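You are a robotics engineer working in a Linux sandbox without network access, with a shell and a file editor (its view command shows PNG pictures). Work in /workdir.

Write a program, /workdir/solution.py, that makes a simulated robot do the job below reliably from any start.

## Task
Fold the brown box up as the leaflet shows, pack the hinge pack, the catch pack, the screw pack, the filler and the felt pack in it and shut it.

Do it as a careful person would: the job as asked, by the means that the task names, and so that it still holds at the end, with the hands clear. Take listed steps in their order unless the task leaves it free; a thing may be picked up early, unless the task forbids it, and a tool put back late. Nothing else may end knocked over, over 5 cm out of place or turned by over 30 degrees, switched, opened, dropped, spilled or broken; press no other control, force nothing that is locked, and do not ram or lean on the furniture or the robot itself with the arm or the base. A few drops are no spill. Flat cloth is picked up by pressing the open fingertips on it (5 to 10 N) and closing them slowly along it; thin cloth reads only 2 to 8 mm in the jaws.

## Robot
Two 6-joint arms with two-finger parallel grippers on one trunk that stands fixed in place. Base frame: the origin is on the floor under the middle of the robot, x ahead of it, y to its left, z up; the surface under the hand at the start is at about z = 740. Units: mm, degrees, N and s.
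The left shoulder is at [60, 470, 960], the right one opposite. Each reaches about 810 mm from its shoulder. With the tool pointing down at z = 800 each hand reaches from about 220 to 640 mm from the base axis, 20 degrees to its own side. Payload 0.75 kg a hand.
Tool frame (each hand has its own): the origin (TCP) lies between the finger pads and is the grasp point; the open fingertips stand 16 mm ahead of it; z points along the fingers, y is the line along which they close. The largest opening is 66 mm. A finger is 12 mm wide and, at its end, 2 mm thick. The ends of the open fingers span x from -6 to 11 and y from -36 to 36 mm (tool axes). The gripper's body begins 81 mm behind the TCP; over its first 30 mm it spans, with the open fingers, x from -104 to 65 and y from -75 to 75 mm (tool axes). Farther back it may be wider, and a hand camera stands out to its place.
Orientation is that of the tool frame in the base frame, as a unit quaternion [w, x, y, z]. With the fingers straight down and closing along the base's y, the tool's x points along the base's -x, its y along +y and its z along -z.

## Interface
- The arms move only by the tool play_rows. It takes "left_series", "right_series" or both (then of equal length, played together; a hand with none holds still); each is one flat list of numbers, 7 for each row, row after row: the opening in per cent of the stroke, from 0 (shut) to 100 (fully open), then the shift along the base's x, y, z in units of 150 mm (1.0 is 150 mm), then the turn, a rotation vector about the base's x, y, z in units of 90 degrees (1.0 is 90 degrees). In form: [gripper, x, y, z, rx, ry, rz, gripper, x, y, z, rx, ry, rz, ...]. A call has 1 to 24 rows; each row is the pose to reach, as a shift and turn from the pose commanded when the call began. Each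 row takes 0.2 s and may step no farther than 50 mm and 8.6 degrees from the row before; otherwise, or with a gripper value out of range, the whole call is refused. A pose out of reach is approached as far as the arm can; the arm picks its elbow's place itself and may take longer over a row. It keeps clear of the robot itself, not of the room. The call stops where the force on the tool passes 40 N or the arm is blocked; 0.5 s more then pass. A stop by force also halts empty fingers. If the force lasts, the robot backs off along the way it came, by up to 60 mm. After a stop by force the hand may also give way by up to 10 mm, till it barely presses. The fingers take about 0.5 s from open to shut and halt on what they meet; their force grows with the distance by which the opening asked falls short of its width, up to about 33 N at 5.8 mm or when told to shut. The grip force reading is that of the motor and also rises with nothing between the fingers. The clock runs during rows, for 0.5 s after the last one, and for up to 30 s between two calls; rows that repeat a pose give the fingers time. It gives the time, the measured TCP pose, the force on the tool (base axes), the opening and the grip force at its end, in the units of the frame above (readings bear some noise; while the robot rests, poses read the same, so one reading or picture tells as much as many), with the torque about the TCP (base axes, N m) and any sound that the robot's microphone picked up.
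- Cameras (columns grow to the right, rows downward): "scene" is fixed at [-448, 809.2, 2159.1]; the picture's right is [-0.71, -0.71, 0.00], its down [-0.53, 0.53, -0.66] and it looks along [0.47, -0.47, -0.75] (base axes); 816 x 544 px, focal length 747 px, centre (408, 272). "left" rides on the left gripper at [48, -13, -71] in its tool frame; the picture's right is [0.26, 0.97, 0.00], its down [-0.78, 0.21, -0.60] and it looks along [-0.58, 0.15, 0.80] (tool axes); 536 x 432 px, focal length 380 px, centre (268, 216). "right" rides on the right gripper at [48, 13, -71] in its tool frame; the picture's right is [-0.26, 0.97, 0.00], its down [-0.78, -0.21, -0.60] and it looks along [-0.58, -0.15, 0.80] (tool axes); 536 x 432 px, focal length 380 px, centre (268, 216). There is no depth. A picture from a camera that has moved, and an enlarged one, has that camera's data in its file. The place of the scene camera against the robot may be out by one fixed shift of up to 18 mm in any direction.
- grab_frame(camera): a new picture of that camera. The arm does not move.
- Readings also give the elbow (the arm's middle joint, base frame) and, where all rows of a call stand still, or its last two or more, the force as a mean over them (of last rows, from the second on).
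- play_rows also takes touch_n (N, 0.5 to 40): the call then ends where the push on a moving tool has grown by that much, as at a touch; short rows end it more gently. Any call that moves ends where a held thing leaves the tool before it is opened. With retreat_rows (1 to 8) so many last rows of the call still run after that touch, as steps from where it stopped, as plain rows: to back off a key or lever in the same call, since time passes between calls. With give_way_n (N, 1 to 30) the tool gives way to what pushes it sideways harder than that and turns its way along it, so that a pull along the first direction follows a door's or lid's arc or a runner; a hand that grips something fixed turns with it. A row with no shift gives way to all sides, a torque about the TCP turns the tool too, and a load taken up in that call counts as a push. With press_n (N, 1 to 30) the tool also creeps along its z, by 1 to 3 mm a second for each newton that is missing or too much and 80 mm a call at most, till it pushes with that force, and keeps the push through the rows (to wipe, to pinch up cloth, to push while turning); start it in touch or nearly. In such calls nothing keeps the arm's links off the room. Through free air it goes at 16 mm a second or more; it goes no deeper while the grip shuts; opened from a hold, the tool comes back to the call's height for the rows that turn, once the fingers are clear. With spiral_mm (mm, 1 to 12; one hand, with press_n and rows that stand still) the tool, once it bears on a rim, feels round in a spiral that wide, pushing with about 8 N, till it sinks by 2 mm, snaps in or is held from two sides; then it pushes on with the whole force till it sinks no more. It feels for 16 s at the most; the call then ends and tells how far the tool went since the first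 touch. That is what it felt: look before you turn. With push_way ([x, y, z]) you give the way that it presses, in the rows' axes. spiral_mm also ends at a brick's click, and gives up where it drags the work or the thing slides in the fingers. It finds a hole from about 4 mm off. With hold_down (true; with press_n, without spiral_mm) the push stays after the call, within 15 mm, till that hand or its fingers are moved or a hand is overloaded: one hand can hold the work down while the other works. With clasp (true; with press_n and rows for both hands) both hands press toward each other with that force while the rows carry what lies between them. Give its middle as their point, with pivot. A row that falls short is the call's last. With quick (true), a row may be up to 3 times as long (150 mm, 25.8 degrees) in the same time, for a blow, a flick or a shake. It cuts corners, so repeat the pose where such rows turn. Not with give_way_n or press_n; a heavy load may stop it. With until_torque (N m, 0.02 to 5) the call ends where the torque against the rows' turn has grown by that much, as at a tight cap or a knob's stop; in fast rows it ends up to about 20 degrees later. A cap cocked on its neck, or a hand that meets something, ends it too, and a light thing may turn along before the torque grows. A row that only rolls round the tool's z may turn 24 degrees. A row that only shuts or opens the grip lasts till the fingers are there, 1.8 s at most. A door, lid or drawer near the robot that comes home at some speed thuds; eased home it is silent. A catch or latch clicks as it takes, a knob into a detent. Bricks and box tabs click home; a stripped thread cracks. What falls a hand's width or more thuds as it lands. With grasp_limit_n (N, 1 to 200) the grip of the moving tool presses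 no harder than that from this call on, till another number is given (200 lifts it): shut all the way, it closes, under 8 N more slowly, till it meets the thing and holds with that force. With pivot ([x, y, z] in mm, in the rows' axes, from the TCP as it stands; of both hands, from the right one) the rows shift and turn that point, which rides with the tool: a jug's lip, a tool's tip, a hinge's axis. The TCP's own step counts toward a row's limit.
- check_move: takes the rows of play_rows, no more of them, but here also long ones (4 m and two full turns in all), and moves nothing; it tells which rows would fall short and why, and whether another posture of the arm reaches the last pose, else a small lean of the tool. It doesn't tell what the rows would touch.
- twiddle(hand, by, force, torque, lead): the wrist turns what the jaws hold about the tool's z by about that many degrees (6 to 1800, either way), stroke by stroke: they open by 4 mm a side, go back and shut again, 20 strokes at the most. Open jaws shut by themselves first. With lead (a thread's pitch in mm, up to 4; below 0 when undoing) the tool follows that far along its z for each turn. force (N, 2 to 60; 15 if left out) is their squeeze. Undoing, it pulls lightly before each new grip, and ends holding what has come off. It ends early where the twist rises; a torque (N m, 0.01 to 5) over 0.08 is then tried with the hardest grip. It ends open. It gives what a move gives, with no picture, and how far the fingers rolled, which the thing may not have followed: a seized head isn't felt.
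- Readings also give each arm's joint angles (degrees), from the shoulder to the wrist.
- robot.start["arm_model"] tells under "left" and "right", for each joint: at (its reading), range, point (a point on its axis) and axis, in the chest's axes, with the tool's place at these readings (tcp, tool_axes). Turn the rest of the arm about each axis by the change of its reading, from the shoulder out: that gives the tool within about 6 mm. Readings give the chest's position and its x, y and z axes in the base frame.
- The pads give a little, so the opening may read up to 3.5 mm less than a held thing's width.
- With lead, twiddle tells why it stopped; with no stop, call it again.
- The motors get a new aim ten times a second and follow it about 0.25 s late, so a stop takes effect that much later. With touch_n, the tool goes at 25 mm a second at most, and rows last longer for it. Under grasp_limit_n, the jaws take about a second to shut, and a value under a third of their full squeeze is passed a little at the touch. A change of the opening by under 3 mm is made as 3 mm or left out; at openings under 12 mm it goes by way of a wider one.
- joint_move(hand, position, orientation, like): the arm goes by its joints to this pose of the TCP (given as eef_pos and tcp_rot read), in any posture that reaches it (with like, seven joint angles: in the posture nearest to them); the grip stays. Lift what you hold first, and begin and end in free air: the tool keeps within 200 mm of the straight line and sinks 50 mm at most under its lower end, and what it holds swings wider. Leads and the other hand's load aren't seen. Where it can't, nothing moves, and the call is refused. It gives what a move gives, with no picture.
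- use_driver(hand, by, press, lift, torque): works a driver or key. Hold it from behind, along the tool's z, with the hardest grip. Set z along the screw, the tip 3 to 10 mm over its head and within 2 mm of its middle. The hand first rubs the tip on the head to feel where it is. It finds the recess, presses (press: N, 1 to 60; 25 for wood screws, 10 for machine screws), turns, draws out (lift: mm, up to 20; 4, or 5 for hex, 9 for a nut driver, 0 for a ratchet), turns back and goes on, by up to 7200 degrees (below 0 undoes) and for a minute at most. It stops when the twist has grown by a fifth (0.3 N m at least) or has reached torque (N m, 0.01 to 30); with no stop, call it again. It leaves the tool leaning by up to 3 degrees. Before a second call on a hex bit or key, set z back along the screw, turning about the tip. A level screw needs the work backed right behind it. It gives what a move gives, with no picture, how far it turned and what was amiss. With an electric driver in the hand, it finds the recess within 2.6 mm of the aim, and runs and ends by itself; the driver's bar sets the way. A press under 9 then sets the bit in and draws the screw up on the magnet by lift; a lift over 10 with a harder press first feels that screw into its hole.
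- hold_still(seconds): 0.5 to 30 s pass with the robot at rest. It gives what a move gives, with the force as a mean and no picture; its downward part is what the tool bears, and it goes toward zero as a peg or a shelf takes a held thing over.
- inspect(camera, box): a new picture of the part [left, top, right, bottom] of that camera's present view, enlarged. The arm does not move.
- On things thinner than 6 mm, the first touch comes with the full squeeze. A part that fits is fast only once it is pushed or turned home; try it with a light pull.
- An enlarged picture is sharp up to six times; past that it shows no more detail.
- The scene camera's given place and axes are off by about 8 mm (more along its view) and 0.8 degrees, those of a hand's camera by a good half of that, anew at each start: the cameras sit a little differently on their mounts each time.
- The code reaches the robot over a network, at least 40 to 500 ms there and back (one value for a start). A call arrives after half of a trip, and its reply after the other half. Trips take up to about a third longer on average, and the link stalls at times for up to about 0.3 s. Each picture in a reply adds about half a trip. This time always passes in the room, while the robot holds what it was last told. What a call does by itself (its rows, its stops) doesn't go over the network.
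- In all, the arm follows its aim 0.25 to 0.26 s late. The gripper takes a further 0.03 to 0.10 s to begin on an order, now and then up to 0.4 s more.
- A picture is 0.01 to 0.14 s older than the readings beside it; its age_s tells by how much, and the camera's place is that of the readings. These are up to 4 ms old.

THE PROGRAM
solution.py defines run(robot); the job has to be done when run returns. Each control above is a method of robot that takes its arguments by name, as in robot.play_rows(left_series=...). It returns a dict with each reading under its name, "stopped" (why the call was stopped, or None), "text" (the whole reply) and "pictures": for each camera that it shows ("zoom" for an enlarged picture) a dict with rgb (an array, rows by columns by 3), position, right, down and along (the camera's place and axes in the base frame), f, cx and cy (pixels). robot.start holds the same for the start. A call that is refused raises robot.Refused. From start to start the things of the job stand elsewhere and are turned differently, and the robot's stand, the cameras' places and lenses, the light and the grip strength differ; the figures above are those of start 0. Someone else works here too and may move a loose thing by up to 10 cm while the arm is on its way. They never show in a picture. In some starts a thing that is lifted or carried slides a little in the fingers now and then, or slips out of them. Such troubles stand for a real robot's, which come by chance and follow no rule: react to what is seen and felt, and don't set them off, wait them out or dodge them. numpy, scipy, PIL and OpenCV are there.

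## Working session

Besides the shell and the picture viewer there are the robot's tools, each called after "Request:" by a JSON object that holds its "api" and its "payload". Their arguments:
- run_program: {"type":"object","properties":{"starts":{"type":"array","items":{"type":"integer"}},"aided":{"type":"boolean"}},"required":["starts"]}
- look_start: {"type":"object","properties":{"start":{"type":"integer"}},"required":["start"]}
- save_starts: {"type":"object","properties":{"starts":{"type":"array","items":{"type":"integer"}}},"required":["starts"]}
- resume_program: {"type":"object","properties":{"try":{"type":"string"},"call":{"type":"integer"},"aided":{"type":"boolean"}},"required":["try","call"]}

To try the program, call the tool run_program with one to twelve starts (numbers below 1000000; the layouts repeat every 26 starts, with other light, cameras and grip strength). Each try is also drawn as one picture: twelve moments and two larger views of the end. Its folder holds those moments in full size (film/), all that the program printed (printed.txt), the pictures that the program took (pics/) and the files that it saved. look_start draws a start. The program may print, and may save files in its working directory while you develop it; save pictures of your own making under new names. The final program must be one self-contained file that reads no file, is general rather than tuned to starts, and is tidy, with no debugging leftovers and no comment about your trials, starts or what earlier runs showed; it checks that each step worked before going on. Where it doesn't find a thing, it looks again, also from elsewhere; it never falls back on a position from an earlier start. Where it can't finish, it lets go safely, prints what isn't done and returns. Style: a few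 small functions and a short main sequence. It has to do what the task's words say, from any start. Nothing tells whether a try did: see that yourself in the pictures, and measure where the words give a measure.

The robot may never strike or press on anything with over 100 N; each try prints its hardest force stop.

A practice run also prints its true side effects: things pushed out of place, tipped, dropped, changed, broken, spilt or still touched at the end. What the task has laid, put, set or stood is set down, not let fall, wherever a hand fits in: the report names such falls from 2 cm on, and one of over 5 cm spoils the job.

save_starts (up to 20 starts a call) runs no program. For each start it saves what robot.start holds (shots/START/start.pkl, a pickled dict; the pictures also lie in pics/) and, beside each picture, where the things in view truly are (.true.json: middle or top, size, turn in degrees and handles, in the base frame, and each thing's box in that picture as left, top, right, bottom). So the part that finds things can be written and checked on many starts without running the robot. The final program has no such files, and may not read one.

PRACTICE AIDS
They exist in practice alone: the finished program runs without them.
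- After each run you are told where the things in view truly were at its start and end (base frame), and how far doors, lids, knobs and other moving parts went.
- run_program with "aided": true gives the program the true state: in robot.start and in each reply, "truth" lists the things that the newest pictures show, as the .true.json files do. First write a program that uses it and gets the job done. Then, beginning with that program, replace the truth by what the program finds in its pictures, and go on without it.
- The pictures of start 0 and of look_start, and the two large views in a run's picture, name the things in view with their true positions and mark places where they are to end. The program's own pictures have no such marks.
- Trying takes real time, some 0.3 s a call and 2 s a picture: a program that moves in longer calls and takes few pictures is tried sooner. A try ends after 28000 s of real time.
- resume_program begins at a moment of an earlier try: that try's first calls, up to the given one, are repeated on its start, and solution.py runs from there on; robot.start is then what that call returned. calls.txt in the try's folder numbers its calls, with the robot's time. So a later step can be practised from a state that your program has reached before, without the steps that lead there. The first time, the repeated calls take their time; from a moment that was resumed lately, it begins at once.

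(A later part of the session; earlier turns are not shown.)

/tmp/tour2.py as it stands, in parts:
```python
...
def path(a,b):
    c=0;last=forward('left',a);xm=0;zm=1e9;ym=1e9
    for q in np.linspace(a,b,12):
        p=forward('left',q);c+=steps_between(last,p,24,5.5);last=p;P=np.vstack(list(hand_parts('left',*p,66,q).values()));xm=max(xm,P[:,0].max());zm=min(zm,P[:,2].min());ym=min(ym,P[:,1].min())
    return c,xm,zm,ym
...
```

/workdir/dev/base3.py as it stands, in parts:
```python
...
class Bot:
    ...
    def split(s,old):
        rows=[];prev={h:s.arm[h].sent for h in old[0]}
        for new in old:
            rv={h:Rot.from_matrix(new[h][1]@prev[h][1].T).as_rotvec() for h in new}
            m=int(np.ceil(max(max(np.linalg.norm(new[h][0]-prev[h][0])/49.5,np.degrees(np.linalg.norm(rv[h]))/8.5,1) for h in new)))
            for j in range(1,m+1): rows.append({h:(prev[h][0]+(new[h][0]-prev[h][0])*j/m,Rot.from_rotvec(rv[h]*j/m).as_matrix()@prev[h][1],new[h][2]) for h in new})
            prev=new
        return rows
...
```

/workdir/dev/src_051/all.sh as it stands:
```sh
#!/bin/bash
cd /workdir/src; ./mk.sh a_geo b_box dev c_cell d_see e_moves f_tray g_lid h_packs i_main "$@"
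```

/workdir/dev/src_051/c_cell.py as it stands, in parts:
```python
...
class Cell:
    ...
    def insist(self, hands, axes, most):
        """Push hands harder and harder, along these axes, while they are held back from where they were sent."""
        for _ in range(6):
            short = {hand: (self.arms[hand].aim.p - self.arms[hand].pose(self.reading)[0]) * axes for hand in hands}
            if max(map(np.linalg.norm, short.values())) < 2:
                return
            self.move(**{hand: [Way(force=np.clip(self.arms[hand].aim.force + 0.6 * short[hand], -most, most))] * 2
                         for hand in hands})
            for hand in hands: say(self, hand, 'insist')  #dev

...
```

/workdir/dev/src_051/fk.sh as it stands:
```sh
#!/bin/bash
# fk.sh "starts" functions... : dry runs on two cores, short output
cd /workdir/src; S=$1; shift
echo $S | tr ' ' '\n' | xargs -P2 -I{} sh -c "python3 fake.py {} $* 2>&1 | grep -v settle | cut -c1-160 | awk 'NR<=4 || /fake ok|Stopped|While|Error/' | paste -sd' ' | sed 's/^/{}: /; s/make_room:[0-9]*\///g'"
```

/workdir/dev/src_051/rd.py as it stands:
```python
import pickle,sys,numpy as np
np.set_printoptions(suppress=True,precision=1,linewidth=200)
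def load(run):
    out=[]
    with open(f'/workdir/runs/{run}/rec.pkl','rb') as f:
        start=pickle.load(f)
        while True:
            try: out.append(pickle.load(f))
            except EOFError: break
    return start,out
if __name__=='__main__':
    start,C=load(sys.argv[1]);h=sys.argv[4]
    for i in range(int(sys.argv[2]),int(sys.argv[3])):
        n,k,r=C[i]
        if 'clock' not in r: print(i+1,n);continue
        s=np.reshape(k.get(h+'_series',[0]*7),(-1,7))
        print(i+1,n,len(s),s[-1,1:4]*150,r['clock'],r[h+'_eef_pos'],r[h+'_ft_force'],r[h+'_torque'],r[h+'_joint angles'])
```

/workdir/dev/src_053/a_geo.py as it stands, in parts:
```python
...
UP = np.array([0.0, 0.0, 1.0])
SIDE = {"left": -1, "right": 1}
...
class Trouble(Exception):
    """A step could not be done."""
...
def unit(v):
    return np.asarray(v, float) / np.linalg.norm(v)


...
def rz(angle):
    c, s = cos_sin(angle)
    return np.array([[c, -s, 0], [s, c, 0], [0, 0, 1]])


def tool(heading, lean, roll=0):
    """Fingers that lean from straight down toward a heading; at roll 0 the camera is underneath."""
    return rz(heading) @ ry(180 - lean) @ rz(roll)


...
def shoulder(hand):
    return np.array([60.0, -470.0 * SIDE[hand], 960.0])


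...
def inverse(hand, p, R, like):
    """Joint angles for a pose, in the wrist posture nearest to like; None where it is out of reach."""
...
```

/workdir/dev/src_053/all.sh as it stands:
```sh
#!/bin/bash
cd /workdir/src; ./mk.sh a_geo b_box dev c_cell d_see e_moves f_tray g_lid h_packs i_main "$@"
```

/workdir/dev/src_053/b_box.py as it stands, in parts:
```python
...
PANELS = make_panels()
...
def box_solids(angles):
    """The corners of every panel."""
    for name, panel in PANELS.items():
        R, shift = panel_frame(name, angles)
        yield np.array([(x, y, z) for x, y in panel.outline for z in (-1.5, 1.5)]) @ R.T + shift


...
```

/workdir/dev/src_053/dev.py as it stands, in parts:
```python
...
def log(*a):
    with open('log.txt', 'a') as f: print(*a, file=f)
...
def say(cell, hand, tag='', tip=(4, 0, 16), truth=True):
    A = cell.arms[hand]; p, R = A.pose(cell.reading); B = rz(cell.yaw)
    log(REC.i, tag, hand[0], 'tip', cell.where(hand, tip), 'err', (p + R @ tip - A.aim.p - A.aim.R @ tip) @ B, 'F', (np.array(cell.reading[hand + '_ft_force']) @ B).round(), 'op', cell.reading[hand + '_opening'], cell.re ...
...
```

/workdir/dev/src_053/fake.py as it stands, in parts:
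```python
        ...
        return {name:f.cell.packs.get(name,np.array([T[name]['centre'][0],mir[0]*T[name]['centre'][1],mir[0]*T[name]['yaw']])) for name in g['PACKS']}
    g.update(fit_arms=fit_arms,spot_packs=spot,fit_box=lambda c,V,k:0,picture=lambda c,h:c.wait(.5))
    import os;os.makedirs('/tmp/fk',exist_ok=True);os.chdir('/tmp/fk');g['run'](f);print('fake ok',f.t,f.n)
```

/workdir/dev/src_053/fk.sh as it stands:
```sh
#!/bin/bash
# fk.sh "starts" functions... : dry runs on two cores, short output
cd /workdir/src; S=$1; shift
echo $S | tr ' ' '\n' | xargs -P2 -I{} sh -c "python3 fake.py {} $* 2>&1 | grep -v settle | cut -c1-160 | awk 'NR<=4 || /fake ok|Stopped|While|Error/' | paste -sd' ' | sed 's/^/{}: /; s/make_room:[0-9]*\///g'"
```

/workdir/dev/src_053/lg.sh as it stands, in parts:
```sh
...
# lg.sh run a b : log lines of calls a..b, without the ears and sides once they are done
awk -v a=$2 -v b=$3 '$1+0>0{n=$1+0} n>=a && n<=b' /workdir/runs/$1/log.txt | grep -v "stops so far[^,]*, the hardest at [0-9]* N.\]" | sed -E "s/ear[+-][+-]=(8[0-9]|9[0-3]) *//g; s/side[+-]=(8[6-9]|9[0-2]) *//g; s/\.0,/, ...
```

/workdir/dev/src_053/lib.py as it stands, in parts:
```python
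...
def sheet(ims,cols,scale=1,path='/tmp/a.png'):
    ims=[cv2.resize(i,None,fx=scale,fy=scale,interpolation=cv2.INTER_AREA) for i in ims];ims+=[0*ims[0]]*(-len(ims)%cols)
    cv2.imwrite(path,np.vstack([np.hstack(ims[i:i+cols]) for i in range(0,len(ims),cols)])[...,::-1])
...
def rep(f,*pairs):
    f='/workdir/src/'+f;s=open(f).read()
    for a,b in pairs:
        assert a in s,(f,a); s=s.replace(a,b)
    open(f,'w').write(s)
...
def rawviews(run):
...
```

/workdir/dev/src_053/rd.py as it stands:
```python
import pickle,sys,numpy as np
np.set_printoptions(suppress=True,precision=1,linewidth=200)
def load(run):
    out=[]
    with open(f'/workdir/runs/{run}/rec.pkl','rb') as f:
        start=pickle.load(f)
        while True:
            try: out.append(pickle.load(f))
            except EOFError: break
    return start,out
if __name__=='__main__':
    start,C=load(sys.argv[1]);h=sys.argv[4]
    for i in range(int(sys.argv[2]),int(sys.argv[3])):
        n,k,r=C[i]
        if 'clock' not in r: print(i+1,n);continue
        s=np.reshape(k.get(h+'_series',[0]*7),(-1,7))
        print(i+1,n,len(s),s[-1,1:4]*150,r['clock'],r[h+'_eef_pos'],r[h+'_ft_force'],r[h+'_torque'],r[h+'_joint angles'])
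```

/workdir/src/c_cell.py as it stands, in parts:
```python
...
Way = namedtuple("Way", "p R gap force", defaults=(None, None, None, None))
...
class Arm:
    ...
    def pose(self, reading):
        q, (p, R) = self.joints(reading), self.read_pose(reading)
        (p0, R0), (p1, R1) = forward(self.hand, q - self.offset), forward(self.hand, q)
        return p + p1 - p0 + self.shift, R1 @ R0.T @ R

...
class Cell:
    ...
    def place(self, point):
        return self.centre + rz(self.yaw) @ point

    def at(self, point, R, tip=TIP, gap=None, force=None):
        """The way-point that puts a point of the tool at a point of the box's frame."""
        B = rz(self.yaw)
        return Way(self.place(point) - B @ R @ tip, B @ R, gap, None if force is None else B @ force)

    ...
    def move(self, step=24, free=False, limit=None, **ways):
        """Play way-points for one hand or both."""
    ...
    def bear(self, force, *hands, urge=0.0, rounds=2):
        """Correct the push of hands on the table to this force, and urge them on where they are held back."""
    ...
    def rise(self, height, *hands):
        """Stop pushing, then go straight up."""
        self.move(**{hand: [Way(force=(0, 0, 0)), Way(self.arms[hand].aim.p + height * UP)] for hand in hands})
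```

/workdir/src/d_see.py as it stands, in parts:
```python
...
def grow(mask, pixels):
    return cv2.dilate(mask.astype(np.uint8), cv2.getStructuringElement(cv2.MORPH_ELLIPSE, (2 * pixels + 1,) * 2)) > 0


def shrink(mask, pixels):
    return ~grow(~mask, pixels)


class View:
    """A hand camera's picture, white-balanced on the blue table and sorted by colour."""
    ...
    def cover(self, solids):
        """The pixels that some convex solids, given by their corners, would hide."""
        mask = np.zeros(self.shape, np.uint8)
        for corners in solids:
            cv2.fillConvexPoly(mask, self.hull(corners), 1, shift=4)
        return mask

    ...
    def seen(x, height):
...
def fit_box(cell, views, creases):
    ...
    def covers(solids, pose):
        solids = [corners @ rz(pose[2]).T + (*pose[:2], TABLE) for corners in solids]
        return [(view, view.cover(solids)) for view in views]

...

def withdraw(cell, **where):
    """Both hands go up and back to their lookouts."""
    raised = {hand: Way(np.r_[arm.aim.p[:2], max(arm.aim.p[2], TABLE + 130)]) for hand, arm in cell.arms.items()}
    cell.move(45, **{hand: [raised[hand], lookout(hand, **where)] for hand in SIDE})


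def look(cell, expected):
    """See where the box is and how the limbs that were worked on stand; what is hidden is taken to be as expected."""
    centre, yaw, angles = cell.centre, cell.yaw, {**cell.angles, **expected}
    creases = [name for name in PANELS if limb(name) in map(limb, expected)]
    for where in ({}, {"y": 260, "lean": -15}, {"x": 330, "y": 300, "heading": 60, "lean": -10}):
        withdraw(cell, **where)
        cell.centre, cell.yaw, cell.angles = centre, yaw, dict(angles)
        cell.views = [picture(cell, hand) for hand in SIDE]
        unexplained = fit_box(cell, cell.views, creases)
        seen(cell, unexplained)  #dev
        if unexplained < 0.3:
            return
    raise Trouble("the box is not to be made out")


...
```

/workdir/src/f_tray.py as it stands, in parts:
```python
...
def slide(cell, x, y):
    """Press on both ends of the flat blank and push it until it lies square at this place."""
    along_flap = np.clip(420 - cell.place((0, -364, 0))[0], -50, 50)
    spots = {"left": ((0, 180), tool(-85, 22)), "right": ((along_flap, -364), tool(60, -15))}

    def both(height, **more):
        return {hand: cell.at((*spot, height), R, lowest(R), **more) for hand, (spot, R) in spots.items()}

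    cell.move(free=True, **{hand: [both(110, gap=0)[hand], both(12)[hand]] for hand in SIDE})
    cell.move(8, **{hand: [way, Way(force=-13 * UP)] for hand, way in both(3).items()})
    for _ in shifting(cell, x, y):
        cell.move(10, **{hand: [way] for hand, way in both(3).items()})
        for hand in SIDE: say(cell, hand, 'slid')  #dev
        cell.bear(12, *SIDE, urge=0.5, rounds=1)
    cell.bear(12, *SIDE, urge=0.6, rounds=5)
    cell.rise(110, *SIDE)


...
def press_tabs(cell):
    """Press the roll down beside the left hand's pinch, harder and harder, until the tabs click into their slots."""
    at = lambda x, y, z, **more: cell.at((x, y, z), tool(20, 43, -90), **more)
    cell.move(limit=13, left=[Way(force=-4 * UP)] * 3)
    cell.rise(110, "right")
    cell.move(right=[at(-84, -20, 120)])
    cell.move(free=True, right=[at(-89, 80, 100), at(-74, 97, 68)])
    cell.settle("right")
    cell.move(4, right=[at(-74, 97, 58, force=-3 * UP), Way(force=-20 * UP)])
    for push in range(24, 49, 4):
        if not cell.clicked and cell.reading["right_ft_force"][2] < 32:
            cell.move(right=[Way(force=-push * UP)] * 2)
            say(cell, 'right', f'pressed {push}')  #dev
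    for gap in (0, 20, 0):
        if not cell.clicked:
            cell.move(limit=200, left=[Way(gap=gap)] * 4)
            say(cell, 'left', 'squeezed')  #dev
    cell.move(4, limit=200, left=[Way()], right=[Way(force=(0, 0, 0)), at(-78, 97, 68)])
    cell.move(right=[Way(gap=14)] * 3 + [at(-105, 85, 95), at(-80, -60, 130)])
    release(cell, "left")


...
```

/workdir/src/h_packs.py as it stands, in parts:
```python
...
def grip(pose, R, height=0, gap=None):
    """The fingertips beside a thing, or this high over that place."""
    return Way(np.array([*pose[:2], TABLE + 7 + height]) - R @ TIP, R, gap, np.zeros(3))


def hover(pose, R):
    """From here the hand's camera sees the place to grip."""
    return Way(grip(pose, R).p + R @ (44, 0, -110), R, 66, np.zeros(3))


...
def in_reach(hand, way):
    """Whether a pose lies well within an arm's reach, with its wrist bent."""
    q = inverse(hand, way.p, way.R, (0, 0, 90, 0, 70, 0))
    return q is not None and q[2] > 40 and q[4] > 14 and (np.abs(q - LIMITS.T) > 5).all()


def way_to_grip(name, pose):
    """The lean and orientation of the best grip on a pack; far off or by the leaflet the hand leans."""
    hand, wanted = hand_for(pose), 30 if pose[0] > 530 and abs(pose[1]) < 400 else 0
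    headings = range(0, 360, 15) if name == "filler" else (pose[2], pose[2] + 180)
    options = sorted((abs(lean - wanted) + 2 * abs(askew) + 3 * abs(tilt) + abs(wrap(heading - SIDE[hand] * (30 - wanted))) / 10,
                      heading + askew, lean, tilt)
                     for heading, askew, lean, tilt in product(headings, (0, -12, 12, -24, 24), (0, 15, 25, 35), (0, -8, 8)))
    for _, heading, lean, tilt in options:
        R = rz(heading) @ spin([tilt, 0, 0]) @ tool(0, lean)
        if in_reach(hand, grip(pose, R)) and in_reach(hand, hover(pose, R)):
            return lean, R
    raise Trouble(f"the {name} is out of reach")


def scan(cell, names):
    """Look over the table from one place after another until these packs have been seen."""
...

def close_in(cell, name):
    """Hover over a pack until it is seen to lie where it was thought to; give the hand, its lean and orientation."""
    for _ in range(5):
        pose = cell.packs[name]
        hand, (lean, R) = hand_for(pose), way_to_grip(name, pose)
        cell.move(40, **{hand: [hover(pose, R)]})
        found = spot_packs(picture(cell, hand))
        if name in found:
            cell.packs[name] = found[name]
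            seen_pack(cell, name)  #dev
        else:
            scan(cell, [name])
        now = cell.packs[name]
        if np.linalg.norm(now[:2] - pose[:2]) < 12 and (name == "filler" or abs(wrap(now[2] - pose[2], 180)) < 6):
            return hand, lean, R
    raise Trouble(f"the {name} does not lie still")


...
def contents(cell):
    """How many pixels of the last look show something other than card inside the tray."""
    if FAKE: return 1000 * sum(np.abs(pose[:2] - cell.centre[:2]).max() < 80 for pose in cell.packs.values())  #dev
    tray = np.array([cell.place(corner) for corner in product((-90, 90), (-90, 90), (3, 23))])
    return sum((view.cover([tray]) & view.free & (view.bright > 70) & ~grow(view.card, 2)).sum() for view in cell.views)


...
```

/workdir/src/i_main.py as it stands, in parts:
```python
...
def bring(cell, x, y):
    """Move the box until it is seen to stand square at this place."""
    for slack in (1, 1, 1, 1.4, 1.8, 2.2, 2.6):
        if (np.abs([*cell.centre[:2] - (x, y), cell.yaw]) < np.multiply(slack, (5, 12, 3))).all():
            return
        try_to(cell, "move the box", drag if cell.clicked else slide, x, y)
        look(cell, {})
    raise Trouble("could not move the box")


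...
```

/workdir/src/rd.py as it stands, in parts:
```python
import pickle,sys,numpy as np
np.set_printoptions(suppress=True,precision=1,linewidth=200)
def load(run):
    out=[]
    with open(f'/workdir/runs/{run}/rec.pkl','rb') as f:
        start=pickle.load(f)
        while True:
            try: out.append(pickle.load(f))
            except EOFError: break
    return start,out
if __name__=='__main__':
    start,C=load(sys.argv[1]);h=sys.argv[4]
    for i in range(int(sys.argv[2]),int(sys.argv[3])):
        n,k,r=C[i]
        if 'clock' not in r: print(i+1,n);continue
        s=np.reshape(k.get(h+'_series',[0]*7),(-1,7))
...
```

View /tmp/a.png

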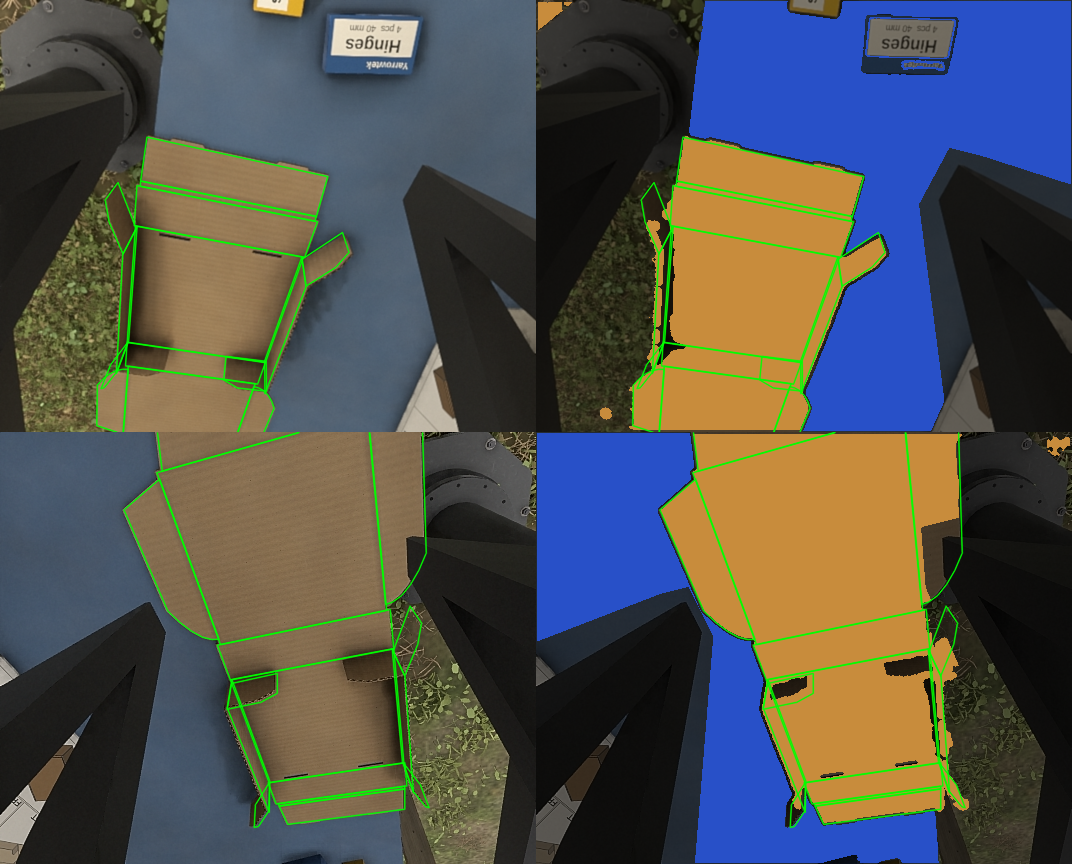

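```bash
cd /workdir/src; cat > /tmp/e2.py <<'E'
import sys,re,glob; sys.path.insert(0,'/workdir/src')
exec(open('/workdir/src/lib.py').read())
def shade(cell,vs,ear):
    ang={**cell.angles,ear:88}; sol=dict(zip(PANELS,box_solids(ang)))
    w=lambda c:c@rz(cell.yaw).T+cell.centre
    m=lambda k:np.median(np.concatenate([v.bright[shrink(v.cover([w(sol[k])])>0,2)&v.free] for v in vs]))
    return m(ear)/m('base')
for run in sys.argv[1:]:
    cell,V=rawviews(run); lines=open(f'/workdir/runs/{run}/log.txt').read().split('\n')
    ks=[k for k,l in enumerate(lines) if 'STEP fold an ear' in l][:4]; out=[]
    if run=='055_start34': ks=ks[:2]
    for k,ear in zip(ks,((1,-1),(-1,-1),(-1,1),(1,1))):
        if run=='053_start8' and ear==(1,1): continue
        r=[]
        for l in ([l for l in lines[:k] if ' LOOK ' in l][-1],[l for l in lines[k:] if ' LOOK ' in l][0]):
            i=int(l.split()[0]); x,y,yaw=map(float,re.search(r'\[\s*(\S+)\s+(\S+)\s*\]\s+(\S+)',l).groups())
            cell.centre,cell.yaw=np.array([x,y,740]),yaw; cell.angles.update({('side',1):88,('side',-1):88})
            r.append(shade(cell,[View(cell.arms[h],rr,p) for j,h,rr,p,T in V if i-2<=j<=i],('ear',*ear)))
        out.append(f'{r[0]:.2f}>{r[1]:.2f}')
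    print(run,*out)
E
cd ../runs; ls -d 053_start* 055_start* | grep -v -E "053_start11|055_start19" | xargs -n5 -P2 python3 /tmp/e2.py
```

```text
053_start3 0.94>0.58 0.86>0.56 0.85>0.57 0.93>0.64
053_start5 0.96>0.63 0.87>0.56 0.81>0.59 0.98>0.66
053_start6 0.95>0.58 0.86>0.57 0.84>0.56 0.92>0.62
053_start8 0.95>0.60 0.89>0.59 0.84>0.63
055_start11 0.94>0.60 0.86>0.54 0.82>0.58 0.94>0.62
053_start0 0.93>0.59 0.87>0.60 0.81>0.54 0.96>0.59
053_start10 0.95>0.65 0.87>0.58 0.83>0.61 0.97>0.65
053_start13 0.95>0.62 0.89>0.56 0.85>0.61 0.94>0.66
053_start14 0.92>0.56 0.86>0.54 0.85>0.58 0.95>0.62
053_start2 0.95>0.59 0.85>0.59 0.81>0.60 0.98>0.63
055_start29 0.92>0.55 0.85>0.52 0.82>0.56 0.93>0.61
055_start34 0.94>0.57 0.88>0.55
055_start5 0.95>0.62 0.84>0.58 0.81>0.59 0.99>0.65
055_start9 0.95>0.60 0.86>0.54 0.82>0.58 0.95>0.64
055_start15 0.93>0.61 0.77>0.56 0.80>0.60 0.95>0.65
055_start16 0.95>0.61 0.86>0.58 0.80>0.58 0.94>0.64
055_start17 0.93>0.61 0.84>0.52 0.86>0.61 0.96>0.63
055_start18 0.93>0.59 0.86>0.57 0.82>0.56 0.93>0.62
055_start26 0.94>0.59 0.83>0.57 0.77>0.53 0.97>0.60
```

```bash
cd /workdir/src; a=$(grep -n "STEP move the box" ../runs/055_start29/log.txt | head -1 | cut -d: -f1); sed -n "$a,$((a+22))p" ../runs/055_start29/log.txt | grep -v bear | sed -E 's/ +/ /g; s/op .* \[/[/' | cut -c1-120; a=$(grep -n "TROUBLE roll" ../runs/055_start15/log.txt | head -1 | cut -d: -f1); sed -n "$((a-5)),$((a+3))p" ../runs/055_start15/log.txt | sed -E "s/ear[+-][+-]=(8[0-9]|9[0-3]) *//g; s/side[+-]=(8[6-9]|9[0-2]) *//g; s/ +/ /g" | cut -c1-150; cat > /tmp/v.py <<'E'
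import sys,re; sys.path.insert(0,'/workdir/src')
exec(open('/workdir/src/lib.py').read())
cell,V=rawviews('055_start29')
i0=[int(l.split()[0]) for l in open('/workdir/runs/055_start29/log.txt') if ' LOOK ' in l][:3]
sheet([p['rgb'] for i,h,r,p,T in V if i in i0]+[cv2.resize(cv2.imread('/workdir/shots/3/pics/000_scene.png')[130:400,250:585,::-1],(536,432))],4,.7)
E
python3 /tmp/v.py
```

```text
123 STEP move the box
126 slid l tip [ -0.5 173.5 5.7] err [-1. -0.9 0.4] F [-4. 2. 15.] [443.0, 4.0] -163.0 t0 
126 slid r tip [ -52.7 -370.5 5.5] err [ 0.2 -1.5 1. ] F [ 7. -0. 4.] [443.0, 4.0] -163.0 t0 
128 slid l tip [ -2.7 173. 5.9] err [-3.2 -1.5 0.7] F [-5. 2. 13.] [440.0, 1.0] -165.0 t0 
128 slid r tip [ -52. -370.3 5.2] err [ 0.9 -1.3 0.6] F [8. 1. 7.] [440.0, 1.0] -165.0 t0 
130 slid l tip [ -2.3 172.6 5.8] err [-2.7 -1.9 0.5] F [-5. 1. 13.] [436.0, -1.0] -167.0 t0 
130 slid r tip [ -55.9 -370.1 1.7] err [-3. -1. -2.9] F [5. 0. 6.] [436.0, -1.0] -167.0 t0 
132 slid l tip [ -2.4 173.7 5.8] err [-2.9 -0.7 0.5] F [-8. 3. 14.] [438.0, -2.0] -168.0 t0 
132 slid r tip [ -52. -369.5 1.5] err [ 0.9 -0.5 -3.1] F [8. 1. 3.] [438.0, -2.0] -168.0 t0 
134 slid l tip [ 0.9 175.1 5.8] err [0.4 0.7 0.6] F [-7. 3. 12.] [443.0, -3.0] -168.0 t0 
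134 slid r tip [ -52.2 -369.4 1.2] err [ 0.7 -0.3 -3.3] F [8. 2. 3.] [443.0, -3.0] -168.0 t0 
334 roll 125 l tip [-0.2 85. 33.2] err [-0.2 0.8 1. ] F [ 2. -0. 6.] op 46.4 0.1 [412.0, -3.0] -180.0 t0 inner=24 top=98 front=90 
335 roll 150 l tip [-2.6 92.3 15.5] err [-2.6 -2. 0.6] F [ 4. -5. 4.] op 46.6 0.8 [412.0, -3.0] -180.0 t0 inner=48 front=90 top=98 
337 low l tip [-2.1 93.3 13. ] err [-2.1 -4.1 3.3] F [-4. 2. 4.] op 43.9 0.8 [412.0, -3.0] -180.0 t0 inner=53 front=90 top=98 
338 low l tip [-3.3 94.9 7.5] err [-3.3 -2.6 -2.2] F [-2. 1. 2.] op 44.0 2.0 [412.0, -3.0] -180.0 t0 front=90 inner=56 top=97 
ODD 704.9 ['stopped in row 1 (right hand): the force on the tool passed its limit at 40 N (the readings are from after the stop); the commanded pose i
340 TROUBLE roll the front wall stopped in row 1 (right hand): the force on the tool passed its limit at 40 N (the readings are from after the stop); 
352 LOOK 722 0.02 [417.5 -8.8] 0.4 front=94 top=52 inner=32 | true [414.0, -8.0] -180.0 t0 top=70 front=90 inner=109
352 STEP roll the front wall
357 hold r tip [ -0. -45. 1.6] err [-0. -0. -1.4] F [-2. -3. 20.] op 0.0 22.5 [414.0, -8.0] -180.0 t0 top=70 inner=109 front=90 
```

View /tmp/a.png

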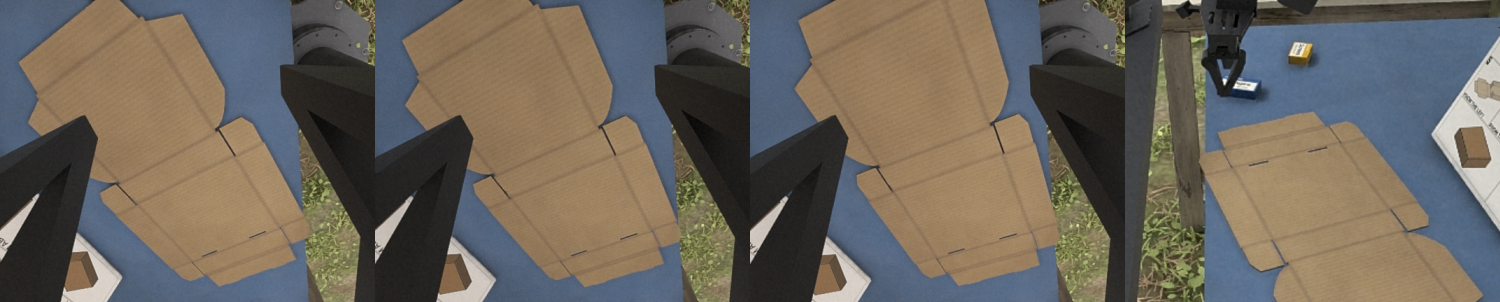

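```bash
cd /workdir/src; for n in 29 11; do a=$(grep -n "STEP move the box" ../runs/055_start$n/log.txt | head -1 | cut -d: -f1); sed -n "$a,$((a+22))p" ../runs/055_start$n/log.txt | grep " r tip" | sed -E 's/ +/ /g; s/op [0-9. ]* \[/[/; s/tip.*err/err/' | cut -c1-90; done; python3 rd.py 055_start29 124 131 right | cut -d' ' -f1,3- | sed -E 's/ +/ /g' | cut -c1-150
```

```text
126 slid r err [ 0.2 -1.5 1. ] F [ 7. -0. 4.] [443.0, 4.0] -163.0 t0 
127 bear r err [-0.9 -1.6 0.7] F [ 6. -1. 7.] [443.0, 4.0] -163.0 t0 
128 slid r err [ 0.9 -1.3 0.6] F [8. 1. 7.] [440.0, 1.0] -165.0 t0 
129 bear r err [-0.4 -1. 0.3] F [ 8. -1. 7.] [440.0, 1.0] -165.0 t0 
130 slid r err [-3. -1. -2.9] F [5. 0. 6.] [436.0, -1.0] -167.0 t0 
131 bear r err [-2.9 -1. -2.9] F [5. 1. 8.] [436.0, -1.0] -167.0 t0 
132 slid r err [ 0.9 -0.5 -3.1] F [8. 1. 3.] [438.0, -2.0] -168.0 t0 
133 bear r err [-1.4 -0.4 -3.2] F [ 8. -0. 6.] [440.0, -2.0] -168.0 t0 
134 slid r err [ 0.7 -0.3 -3.3] F [8. 2. 3.] [443.0, -3.0] -168.0 t0 
135 bear r err [-0.5 -0.4 -3.3] F [8. 2. 8.] [443.0, -3.0] -168.0 t0 
136 bear r err [-0.4 -0.5 -3.2] F [10. 1. 9.] [443.0, -3.0] -168.0 t0 
158 slid r err [ 3.1 -1.6 1.3] F [ 6. -1. 4.] [447.0, -15.0] -164.0 t0 
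159 bear r err [ 1.8 -1.2 1.3] F [ 4. -2. 4.] [447.0, -15.0] -164.0 t0 
160 slid r err [ 2.3 -1.4 1.2] F [ 7. -1. 5.] [440.0, -15.0] -167.0 t0 
161 bear r err [ 1. -1.1 0.7] F [ 6. -2. 7.] [439.0, -15.0] -167.0 t0 
162 slid r err [ 1.9 -0.8 0.6] F [ 8. -0. 9.] [429.0, -13.0] -171.0 t0 
163 bear r err [ 1.2 -0.3 0.4] F [ 6. -1. 7.] [429.0, -13.0] -171.0 t0 
164 slid r err [ 3.2 -0.5 0.2] F [ 8. -1. 10.] [420.0, -12.0] -175.0 t0 
165 bear r err [ 0.4 -0.2 0.2] F [ 6. -0. 8.] [420.0, -12.0] -175.0 t0 
166 slid r err [ 2.7 -0.5 -0.3] F [ 7. 1. 10.] [412.0, -12.0] -178.0 t0 
167 bear r err [ 1.3 0. -0.5] F [ 7. -2. 10.] [412.0, -12.0] -178.0 t0 
125 6 [ -6.9 -1.5 -18.4] 273.4 [500.8, -358.9, 759.7] [-1.3, -0.6, 16.6] [0.02, -0.03, -0.02] [20.2, 43.6, 0.0, 84.7, -15.8, 62.6, -53.9]
126 2 [-7.2 0.6 18.9] 274.8 [489.6, -361.0, 760.2] [7.2, 1.7, 4.4] [-0.02, 0.03, 0.03] [20.3, 41.6, 0.0, 88.4, -15.6, 60.5, -52.0]
127 3 [-2.2 0.3 -3.9] 276.4 [488.6, -361.3, 759.9] [6.1, 0.6, 6.7] [-0.07, -0.05, 0.0] [20.3, 41.5, 0.0, 88.8, -15.6, 60.3, -51.4]
128 4 [-29.8 -4.9 -0.2] 278.1 [460.5, -365.5, 760.1] [8.0, 2.5, 7.4] [-0.08, 0.0, -0.04] [20.7, 37.8, 0.0, 96.2, -15.2, 57.2, -47.4]
129 2 [-1.6 0.2 -2.2] 279.5 [459.1, -365.5, 759.8] [7.9, 1.0, 6.9] [-0.06, 0.03, 0.01] [20.7, 37.5, 0.0, 96.9, -15.2, 56.7, -47.1]
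130 4 [-37. -4.5 0.2] 281.3 [419.5, -370.0, 756.9] [5.1, 0.7, 6.3] [-0.08, 0.08, 0.01] [21.7, 33.9, 0.0, 105.4, -14.4, 53.8, -41.7]
131 3 [-0.1 0.4 -1.6] 282.9 [419.5, -370.0, 756.9] [5.3, 1.7, 8.0] [-0.05, 0.07, 0.0] [21.8, 33.9, 0.0, 105.5, -14.5, 53.7, -41.6]
```

```bash
cd /workdir/src; cat > /tmp/p.py <<'E'
import sys; sys.path.insert(0,'/workdir/src')
exec(open('/workdir/src/lib.py').read())
rep('f_tray.py',
('''        if not cell.clicked:
            cell.move(limit=200, left=[Way(gap=gap)] * 4)
            say(cell, 'left', 'squeezed')  #dev
    cell.move(4, limit=200, left=[Way()], right=[Way(force=(0, 0, 0)), at(-78, 97, 68)])
''','''        cell.move(limit=200, left=[Way(gap=gap)] * 4)
        say(cell, 'left', 'squeezed')  #dev
    cell.move(4, right=[Way(force=(0, 0, 0)), at(-78, 97, 68)])
'''),("[0], -50, 50)","[0], -20, 25)"),
("Way(force=-13 * UP)] for hand, way","Way(force=-15 * UP)] for hand, way"),("cell.bear(12, *SIDE, urge=0.5","cell.bear(13, *SIDE, urge=0.5"),("cell.bear(12, *SIDE, urge=0.6","cell.bear(13, *SIDE, urge=0.6"))
rep('d_see.py',
('''def withdraw(cell''','''def in_shade(cell, ear):
    """An ear that is folded in has no outline of its own, but shows as a dark patch on the base."""
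    solids = dict(zip(PANELS, box_solids({**cell.angles, ear: 88})))
    patch, base = (np.concatenate([view.bright[shrink(view.cover([cell.place(solids[name])]) > 0, 2) & view.free]
                                   for view in cell.views]) for name in (ear, "base"))
    return min(patch.size, base.size) > 50 and np.median(patch) < 0.74 * np.median(base)


def withdraw(cell'''),
('''        seen(cell, unexplained)  #dev
''','''        cell.angles.update({name: 88 for name in expected if "ear" in name and in_shade(cell, name)})
        seen(cell, unexplained)  #dev
'''),
('''        solids = [corners @ rz(pose[2]).T''','''        solids = [corners @ rz(pose[2]).T'''))
rep('c_cell.py',("return self.centre + rz(self.yaw) @ point","return self.centre + point @ rz(self.yaw).T"))
rep('h_packs.py',
('''    tray = np.array([cell.place(corner) for corner in product((-90, 90), (-90, 90), (3, 23))])
    return sum((view.cover([tray]) & view.free & (view.bright > 70) & ~grow(view.card, 2)).sum() for view in cell.views)
''','''    tray = cell.place(list(product((-90, 90), (-90, 90), (3, 23))))
    return sum(np.count_nonzero(view.cover([tray]) & view.free & (view.bright > 70) & ~grow(view.card, 2)) for view in cell.views)
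'''),
('''    """The lean and orientation of the best grip on a pack; far off or by the leaflet the hand leans."""''','''    """The lean and orientation of the best grip on a pack, if any; far off or by the leaflet the hand leans."""'''),
('''            return lean, R
    raise Trouble(f"the {name} is out of reach")
''','''            return lean, R
    return None, None
'''),
('''def close_in(cell''','''def draw_near(cell, hand, pose):
    """Press on a pack that lies too far off for a grip, and draw it toward the shoulder."""
    outward = unit(pose[:2] - shoulder(hand)[:2])
    R = tool(np.degrees(np.arctan2(outward[1], outward[0])), 52)
    cell.move(free=True, **{hand: [grip(pose[:2] - 80 * outward, R, 110, 0), grip(pose[:2] - 6 * outward, R, 32)]})
    for back in (6, 12, 30, 55, 80):
        cell.move(8, **{hand: [grip(pose[:2] - back * outward, R, 17)._replace(force=None)]})
        cell.bear(11, hand)
        say(cell, hand, 'drawn')  #dev
    cell.rise(100, hand)


def close_in(cell'''),
('''        cell.move(40, **{hand: [hover(pose, R)]})
        found =''','''        if R is None:
            draw_near(cell, hand, pose)
            scan(cell, [name])
            continue
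        cell.move(40, **{hand: [hover(pose, R)]})
        found ='''),
("    for _ in range(5):\n        pose = cell.packs[name]","    for _ in range(6):\n        pose = cell.packs[name]"))
rep('i_main.py',("for slack in (1, 1, 1, 1.4, 1.8, 2.2, 2.6):","for slack in (1, 1, 1, 1, 1.2, 1.4, 1.6, 1.8, 2, 2.3, 2.6):"))
E
python3 /tmp/p.py; cat > t8.py <<'E'
RESUME = ('055_start19', 117)
E
./all.sh t8; grep -n "cell.place\|self.place" *.py | grep -v "^t[0-9]" | cut -c1-140; ./fk.sh "3 16" slide
```

```text
c_cell.py:106:        return Way(self.place(point) - B @ R @ tip, B @ R, gap, None if force is None else B @ force)
d_see.py:23:        self.place()
d_see.py:192:    patch, base = (np.concatenate([view.bright[shrink(view.cover([cell.place(solids[name])]) > 0, 2) & view.free]
dev.py:26:    cell.sc = c; d = cell.place(p) - c['position']; z = d @ c['along']; x = c['cx'] + c['f'] * (d @ c['right']) / z; y = c['cy'] +
f_tray.py:5:    along_flap = np.clip(420 - cell.place((0, -364, 0))[0], -20, 25)
h_packs.py:124:    tray = cell.place(list(product((-90, 90), (-90, 90), (3, 23))))
h_packs.py:131:    goal = cell.place((x, -SIDE[hand] * y, 3)) - TABLE * UP
16: Traceback (most recent call last):   File "/workdir/src/fake.py", line 63, in <module>     import os;os.makedirs('/tmp/fk',exist_ok=True);os.chdir('/tmp/fk');g['run'](f);print('fake ok',f.t,f.n)                                                                        ~~~~~~~~^^^ AttributeError: 'NoneType' object has no attribute 'bright'
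3: Traceback (most recent call last):   File "/workdir/src/fake.py", line 63, in <module>     import os;os.makedirs('/tmp/fk',exist_ok=True);os.chdir('/tmp/fk');g['run'](f);print('fake ok',f.t,f.n)                                                                        ~~~~~~~~^^^ AttributeError: 'NoneType' object has no attribute 'bright'
```

```bash
cd /workdir/src; sed -i 's/g.update(fit_arms=fit_arms,/g.update(in_shade=lambda c,e:False,fit_arms=fit_arms,/' fake.py; cat > t8.py <<'E'
RESUME = ('055_start19', 117)
def fold_tray(cell): raise Trouble('end')
E
./all.sh; ./fk.sh "3 16" slide; ./all.sh t8
```

```text
16: fake ok 1258.6 624
3: fake ok 1285.9000000000003 651
```

Request:
{"api": "resume_program", "payload": {"try": "055_start19", "call": 117, "aided": true}}

```text
start 19: the program ran to its end; ended at 306 s after 34 calls; force stops 0; side effects: none; picture: runs/056_start19/film.png
truly, at the start (base frame, mm): brown box middle [424.0, 56.0, 741.0], turned 161.0 degrees; hinge pack middle [296.0, 300.0, 750.0], turned 50.0 degrees; brown box inside top [424.0, 54.0, 743.0], turned 161.0 degrees; catch pack middle [715.0, -393.0, 750.0], turned 82.0 degrees; screw pack middle [528.0, 461.0, 750.0], turned 136.0 degrees; filler middle [605.0, -447.0, 750.0], turned -76.0 degrees; felt pack middle [408.0, -520.0, 749.0], turned -115.0 degrees; brown box lid middle [342.0, -182.0, 741.0], turned to 0.0 degrees (shut 90.0, open 0.0); brown box left lid wing middle [453.0, -223.0, 741.0], turned to 0.0 degrees (shut 90.0, open 0.0); brown box back wall middle [382.0, -65.0, 741.0], turned to -0.0 degrees (shut 90.0, open 0.0); brown box right side middle [303.0, 98.0, 741.0], turned to 0.0 degrees (shut 90.0, open 0.0); brown box lid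 flap middle [304.0, -293.0, 741.0], turned to 0.0 degrees (shut 90.0, open 0.0); brown box left back ear middle [504.0, -106.0, 741.0], turned to 0.0 degrees (shut 90.0, open 0.0); brown box right lid wing middle [230.0, -146.0, 741.0], turned to 0.0 degrees (shut 90.0, open 0.0); brown box right front ear middle [345.0, 218.0, 741.0], turned to -0.0 degrees (shut 90.0, open 0.0); brown box front wall middle [466.0, 177.0, 741.0], turned to -0.0 degrees (shut 90.0, open 0.0)
truly, at the end (base frame, mm): brown box middle [424.0, 56.0, 741.0], turned 161.0 degrees; hinge pack middle [454.0, 384.0, 750.0], turned -80.0 degrees; brown box inside top [424.0, 54.0, 743.0], turned 161.0 degrees; screw pack middle [528.0, 461.0, 750.0], turned 136.0 degrees; filler middle [494.0, -478.0, 750.0], turned -25.0 degrees; felt pack middle [408.0, -520.0, 749.0], turned -115.0 degrees; brown box lid flap middle [304.0, -293.0, 741.0], turned to 0.0 degrees (shut 90.0, open 0.0); brown box left lid wing middle [453.0, -223.0, 741.0], turned to 0.0 degrees (shut 90.0, open 0.0); brown box inner wall middle [486.0, 233.0, 741.0], turned to 0.0 degrees (shut 90.0, open 0.0); brown box right front ear middle [345.0, 218.0, 741.0], turned to -0.0 degrees (shut 90.0, open 0.0); brown box wall top middle [476.0, 205.0, 741.0], turned to -0.0 degrees (shut 90.0, open 0.0); brown box lid middle [342.0, -182.0, 741.0], turned to 0.0 degrees (shut 90.0, open 0.0); brown box front wall middle [466.0, 177.0, 741.0], turned to -0.0 degrees (shut 90.0, open 0.0); brown box left back ear middle [504.0, -106.0, 741.0], turned to 0.0 degrees (shut 90.0, open 0.0); brown box right lid wing middle [230.0, -146.0, 741.0], turned to 0.0 degrees (shut 90.0, open 0.0); brown box right side middle [303.0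, 98.0, 741.0], turned to 0.0 degrees (shut 90.0, open 0.0)
truly, parts that move: brown box lid turns from 90 (shut) to 0 (open) degrees: 0 at the start, 0 to 0 on the way, 0 at the end; brown box left lid wing turns from 90 (shut) to 0 (open) degrees: 0 at the start, 0 to 0 on the way, 0 at the end; brown box back wall turns from 90 (shut) to 0 (open) degrees: -0 at the start, -0 to -0 on the way, -0 at the end; brown box right side turns from 90 (shut) to 0 (open) degrees: 0 at the start, 0 to 0 on the way, 0 at the end; brown box lid flap turns from 90 (shut) to 0 (open) degrees: 0 at the start, 0 to 0 on the way, 0 at the end; brown box left back ear turns from 90 (shut) to 0 (open) degrees: 0 at the start, 0 to 0 on the way, 0 at the end; brown box right lid wing turns from 90 (shut) to 0 (open) degrees: 0 at the start, 0 to 0 on the way, 0 at the end; brown box right front ear turns from 90 (shut) to 0 (open) degrees: -0 at the start, -0 to -0 on the way, -0 at the end
While trying to move the catch pack aside: the catch pack is not between the fingers
While trying to move the catch pack aside: a hand could not get where it was sent
While trying to move the catch pack aside: a hand could not get where it was sent
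While trying to move the catch pack aside: a hand could not get where it was sent
Stopped: could not move the catch pack aside. Not done: make room, fold tray, fold lid, pack the box, shut the box
```

```bash
cd /workdir/src; sed -n '/RESUMED/,$p' ../runs/056_start19/log.txt | sed -E 's/ +/ /g' | cut -c1-330 | head -8
```

```text
RESUMED
117 STEP move the catch pack aside
120 pack catch pack [ 751.6 -345.4 78.8] [758.0, -344.0, 750.0] 79.0 0
ODD 246.7 ["right hand out of reach, approached as far as the arm can: row 10 (row 10: the arm can't take that pose from this posture; short by 7.0 mm and 2.0 degrees)"]
121 TROUBLE move the catch pack aside a hand could not get where it was sent
128 STEP move the catch pack aside
ODD 264.9 ["right hand out of reach, approached as far as the arm can: row 18 (row 18: the arm can't take that pose from this posture; short by 9.0 mm and 3.0 degrees)"]
129 TROUBLE move the catch pack aside a hand could not get where it was sent
```

```bash
cd /workdir/src; cat > /tmp/p.py <<'E'
import sys; sys.path.insert(0,'/workdir/src')
exec(open('/workdir/src/lib.py').read())
s=open('/workdir/src/h_packs.py').read(); a=s.index('def draw_near'); b=s.index('def close_in')
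s=s[:a]+'''def draw_near(cell, hand, pose):
    """Press on a pack that lies too far off for a grip, and draw it toward the shoulder."""
    def over(back, height):
        """Shut fingers that lean outward no more than they must."""
        ways = [grip(pose[:2] - back * outward, tool(heading, lean), height, 0) for lean in range(15, 56, 2)]
        return next((way for way in ways if in_reach(hand, way)), ways[-1])._replace(force=None)

    outward = unit(pose[:2] - shoulder(hand)[:2])
    heading = np.degrees(np.arctan2(outward[1], outward[0]))
    cell.move(free=True, **{hand: [over(100, 110), over(6, 34)]})
    for back in (6, 12, 30, 55, 80):
        cell.move(8, **{hand: [over(back, 16)]})
        cell.bear(11, hand)
        say(cell, hand, 'drawn')  #dev
    cell.rise(100, hand)


'''+s[b:]
open('/workdir/src/h_packs.py','w').write(s)
exec(s)
for r in (660,709,740,770):
    o=[]
    for back,h in ((100,110),(6,34),(6,16),(80,16),(80,116)):
        ways=[(l,grip(np.array([60+r-back,-470]),tool(0,l),h,0)) for l in range(15,56,2)]
        l,w=next((x for x in ways if in_reach('right',x[1])),ways[-1]); q=inverse('right',w.p,w.R,(0,0,90,0,70,0)); o.append((l,None if q is None else q[[2,4]].round()))
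    print(r,o)
E
python3 /tmp/p.py; ./all.sh t8
```

```text
660 [(15, array([73., 55.])), (21, array([44., 55.])), (21, array([45., 53.])), (15, array([70., 47.])), (15, array([65., 60.]))]
709 [(15, array([53., 65.])), (35, array([43., 39.])), (35, array([43., 37.])), (15, array([47., 58.])), (17, array([45., 67.]))]
740 [(19, array([43., 65.])), (47, array([45., 23.])), (55, array([54.,  6.])), (21, array([41., 55.])), (25, array([44., 58.]))]
770 [(27, array([43., 56.])), (55, None), (55, None), (31, array([43., 42.])), (33, array([44., 49.]))]
```

Request:
{"api": "resume_program", "payload": {"try": "055_start19", "call": 117, "aided": true}}

```text
start 19: the program ran to its end; ended at 316 s after 48 calls; force stops 0; side effects: none; picture: runs/057_start19/film.png
truly, at the start (base frame, mm): brown box middle [424.0, 56.0, 741.0], turned 161.0 degrees; hinge pack middle [296.0, 300.0, 750.0], turned 50.0 degrees; brown box inside top [424.0, 54.0, 743.0], turned 161.0 degrees; catch pack middle [715.0, -393.0, 750.0], turned 82.0 degrees; screw pack middle [528.0, 461.0, 750.0], turned 136.0 degrees; filler middle [605.0, -447.0, 750.0], turned -76.0 degrees; felt pack middle [408.0, -520.0, 749.0], turned -115.0 degrees; brown box lid middle [342.0, -182.0, 741.0], turned to 0.0 degrees (shut 90.0, open 0.0); brown box left lid wing middle [453.0, -223.0, 741.0], turned to 0.0 degrees (shut 90.0, open 0.0); brown box back wall middle [382.0, -65.0, 741.0], turned to -0.0 degrees (shut 90.0, open 0.0); brown box right side middle [303.0, 98.0, 741.0], turned to 0.0 degrees (shut 90.0, open 0.0); brown box lid flap middle [304.0, -293.0, 741.0], turned to 0.0 degrees (shut 90.0, open 0.0); brown box left back ear middle [504.0, -106.0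, 741.0], turned to 0.0 degrees (shut 90.0, open 0.0); brown box right lid wing middle [230.0, -146.0, 741.0], turned to 0.0 degrees (shut 90.0, open 0.0); brown box right front ear middle [345.0, 218.0, 741.0], turned to -0.0 degrees (shut 90.0, open 0.0); brown box front wall middle [466.0, 177.0, 741.0], turned to -0.0 degrees (shut 90.0, open 0.0)
truly, at the end (base frame, mm): brown box middle [424.0, 56.0, 741.0], turned 161.0 degrees; hinge pack middle [454.0, 384.0, 750.0], turned -80.0 degrees; brown box inside top [424.0, 54.0, 743.0], turned 161.0 degrees; catch pack middle [590.0, -479.0, 750.0], turned 88.0 degrees; screw pack middle [528.0, 461.0, 750.0], turned 136.0 degrees; filler middle [494.0, -478.0, 750.0], turned -25.0 degrees; felt pack middle [408.0, -520.0, 749.0], turned -115.0 degrees; brown box lid flap middle [304.0, -293.0, 741.0], turned to 0.0 degrees (shut 90.0, open 0.0); brown box left lid wing middle [453.0, -223.0, 741.0], turned to 0.0 degrees (shut 90.0, open 0.0); brown box inner wall middle [486.0, 233.0, 741.0], turned to 0.0 degrees (shut 90.0, open 0.0); brown box right front ear middle [345.0, 218.0, 741.0], turned to -0.0 degrees (shut 90.0, open 0.0); brown box wall top middle [476.0, 205.0, 741.0], turned to -0.0 degrees (shut 90.0, open 0.0); brown box front wall middle [466.0, 177.0, 741.0], turned to -0.0 degrees (shut 90.0, open 0.0); brown box lid middle [342.0, -182.0, 741.0], turned to 0.0 degrees (shut 90.0, open 0.0); brown box left back ear middle [504.0, -106.0, 741.0], turned to 0.0 degrees (shut 90.0, open 0.0); brown box right side middle [303.0, 98.0, 741.0], turned to 0.0 degrees (shut 90.0, open 0.0)
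truly, parts that move: brown box lid turns from 90 (shut) to 0 (open) degrees: 0 at the start, 0 to 0 on the way, 0 at the end; brown box left lid wing turns from 90 (shut) to 0 (open) degrees: 0 at the start, 0 to 0 on the way, 0 at the end; brown box back wall turns from 90 (shut) to 0 (open) degrees: -0 at the start, -0 to -0 on the way, -0 at the end; brown box right side turns from 90 (shut) to 0 (open) degrees: 0 at the start, 0 to 0 on the way, 0 at the end; brown box lid flap turns from 90 (shut) to 0 (open) degrees: 0 at the start, 0 to 0 on the way, 0 at the end; brown box left back ear turns from 90 (shut) to 0 (open) degrees: 0 at the start, 0 to 0 on the way, 0 at the end; brown box right lid wing turns from 90 (shut) to 0 (open) degrees: 0 at the start, 0 to 0 on the way, 0 at the end; brown box right front ear turns from 90 (shut) to 0 (open) degrees: -0 at the start, -0 to -0 on the way, -0 at the end
While trying to move the catch pack aside: the catch pack is not between the fingers
Stopped: end. Not done: fold tray, fold lid, pack the box, shut the box
```

```bash
cd /workdir/src; sed -n '/RESUMED/,$p' ../runs/057_start19/log.txt | sed -E 's/ +/ /g' | grep -v bear | cut -c1-130 | head -20
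```

```text
RESUMED
117 STEP move the catch pack aside
120 pack catch pack [ 752.1 -345.9 78.8] [758.0, -344.0, 750.0] 79.0 0
124 drawn r tip [ 443.2 -271.4 21.5] err [ 2.4 2.2 -1.5] F [ 3. 1. 12.] op 0.0 20.3 [424.0, 56.0] 161.0 t0 
127 drawn r tip [ 433.7 -276.5 22.2] err [-2. 0. -0.8] F [-1. -1. 4.] op 0.0 20.9 [424.0, 56.0] 161.0 t0 
130 drawn r tip [ 416. -286.6 21.3] err [-4. -1.3 -1.7] F [-5. -2. 8.] op 0.0 20.8 [424.0, 56.0] 161.0 t0 
131 drawn r tip [ 395.5 -297.9 20.8] err [-2.6 -0.3 -2.2] F [10. 6. 12.] op 0.0 20.3 [424.0, 56.0] 161.0 t0 
132 drawn r tip [ 373.1 -310.4 20.4] err [-3.2 -0.6 -2.6] F [ 8. 6. 13.] op 0.0 20.9 [424.0, 56.0] 161.0 t0 
138 pack catch pack [ 671.8 -359.7 80.6] [679.0, -358.0, 750.0] 79.0 0
141 pack catch pack [ 673. -359.3 78.8] [679.0, -358.0, 750.0] 79.0 0
147 carry catch pack r tip [ 378.6 -308.8 6.7] err [ 2.8 0.4 -0.3] F [2. 1. 4.] op 46.2 15.6 
148 carry catch pack r tip [ 375.5 -309.6 40.4] err [-0.3 -0.4 -0.6] F [ 2. 1. -3.] op 45.9 14.6 
149 carry catch pack r tip [ 331.2 -451.1 40.7] err [-0.9 1. -0.3] F [ 4. 1. -2.] op 45.9 14.7 
150 carry catch pack r tip [ 330.6 -452.7 35.3] err [-1.5 -0.6 2.3] F [ 1. -1. 1.] op 45.5 14.4 
151 carry catch pack r tip [ 331. -452.9 6.9] err [-1.1 -0.8 1.4] F [-5. -0. 3.] op 45.5 13.3 
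158 LOOK 304 0.02 [419.2 56.4] -19.4 | true [424.0, 56.0] 161.0 t0 
STOPPED end
```

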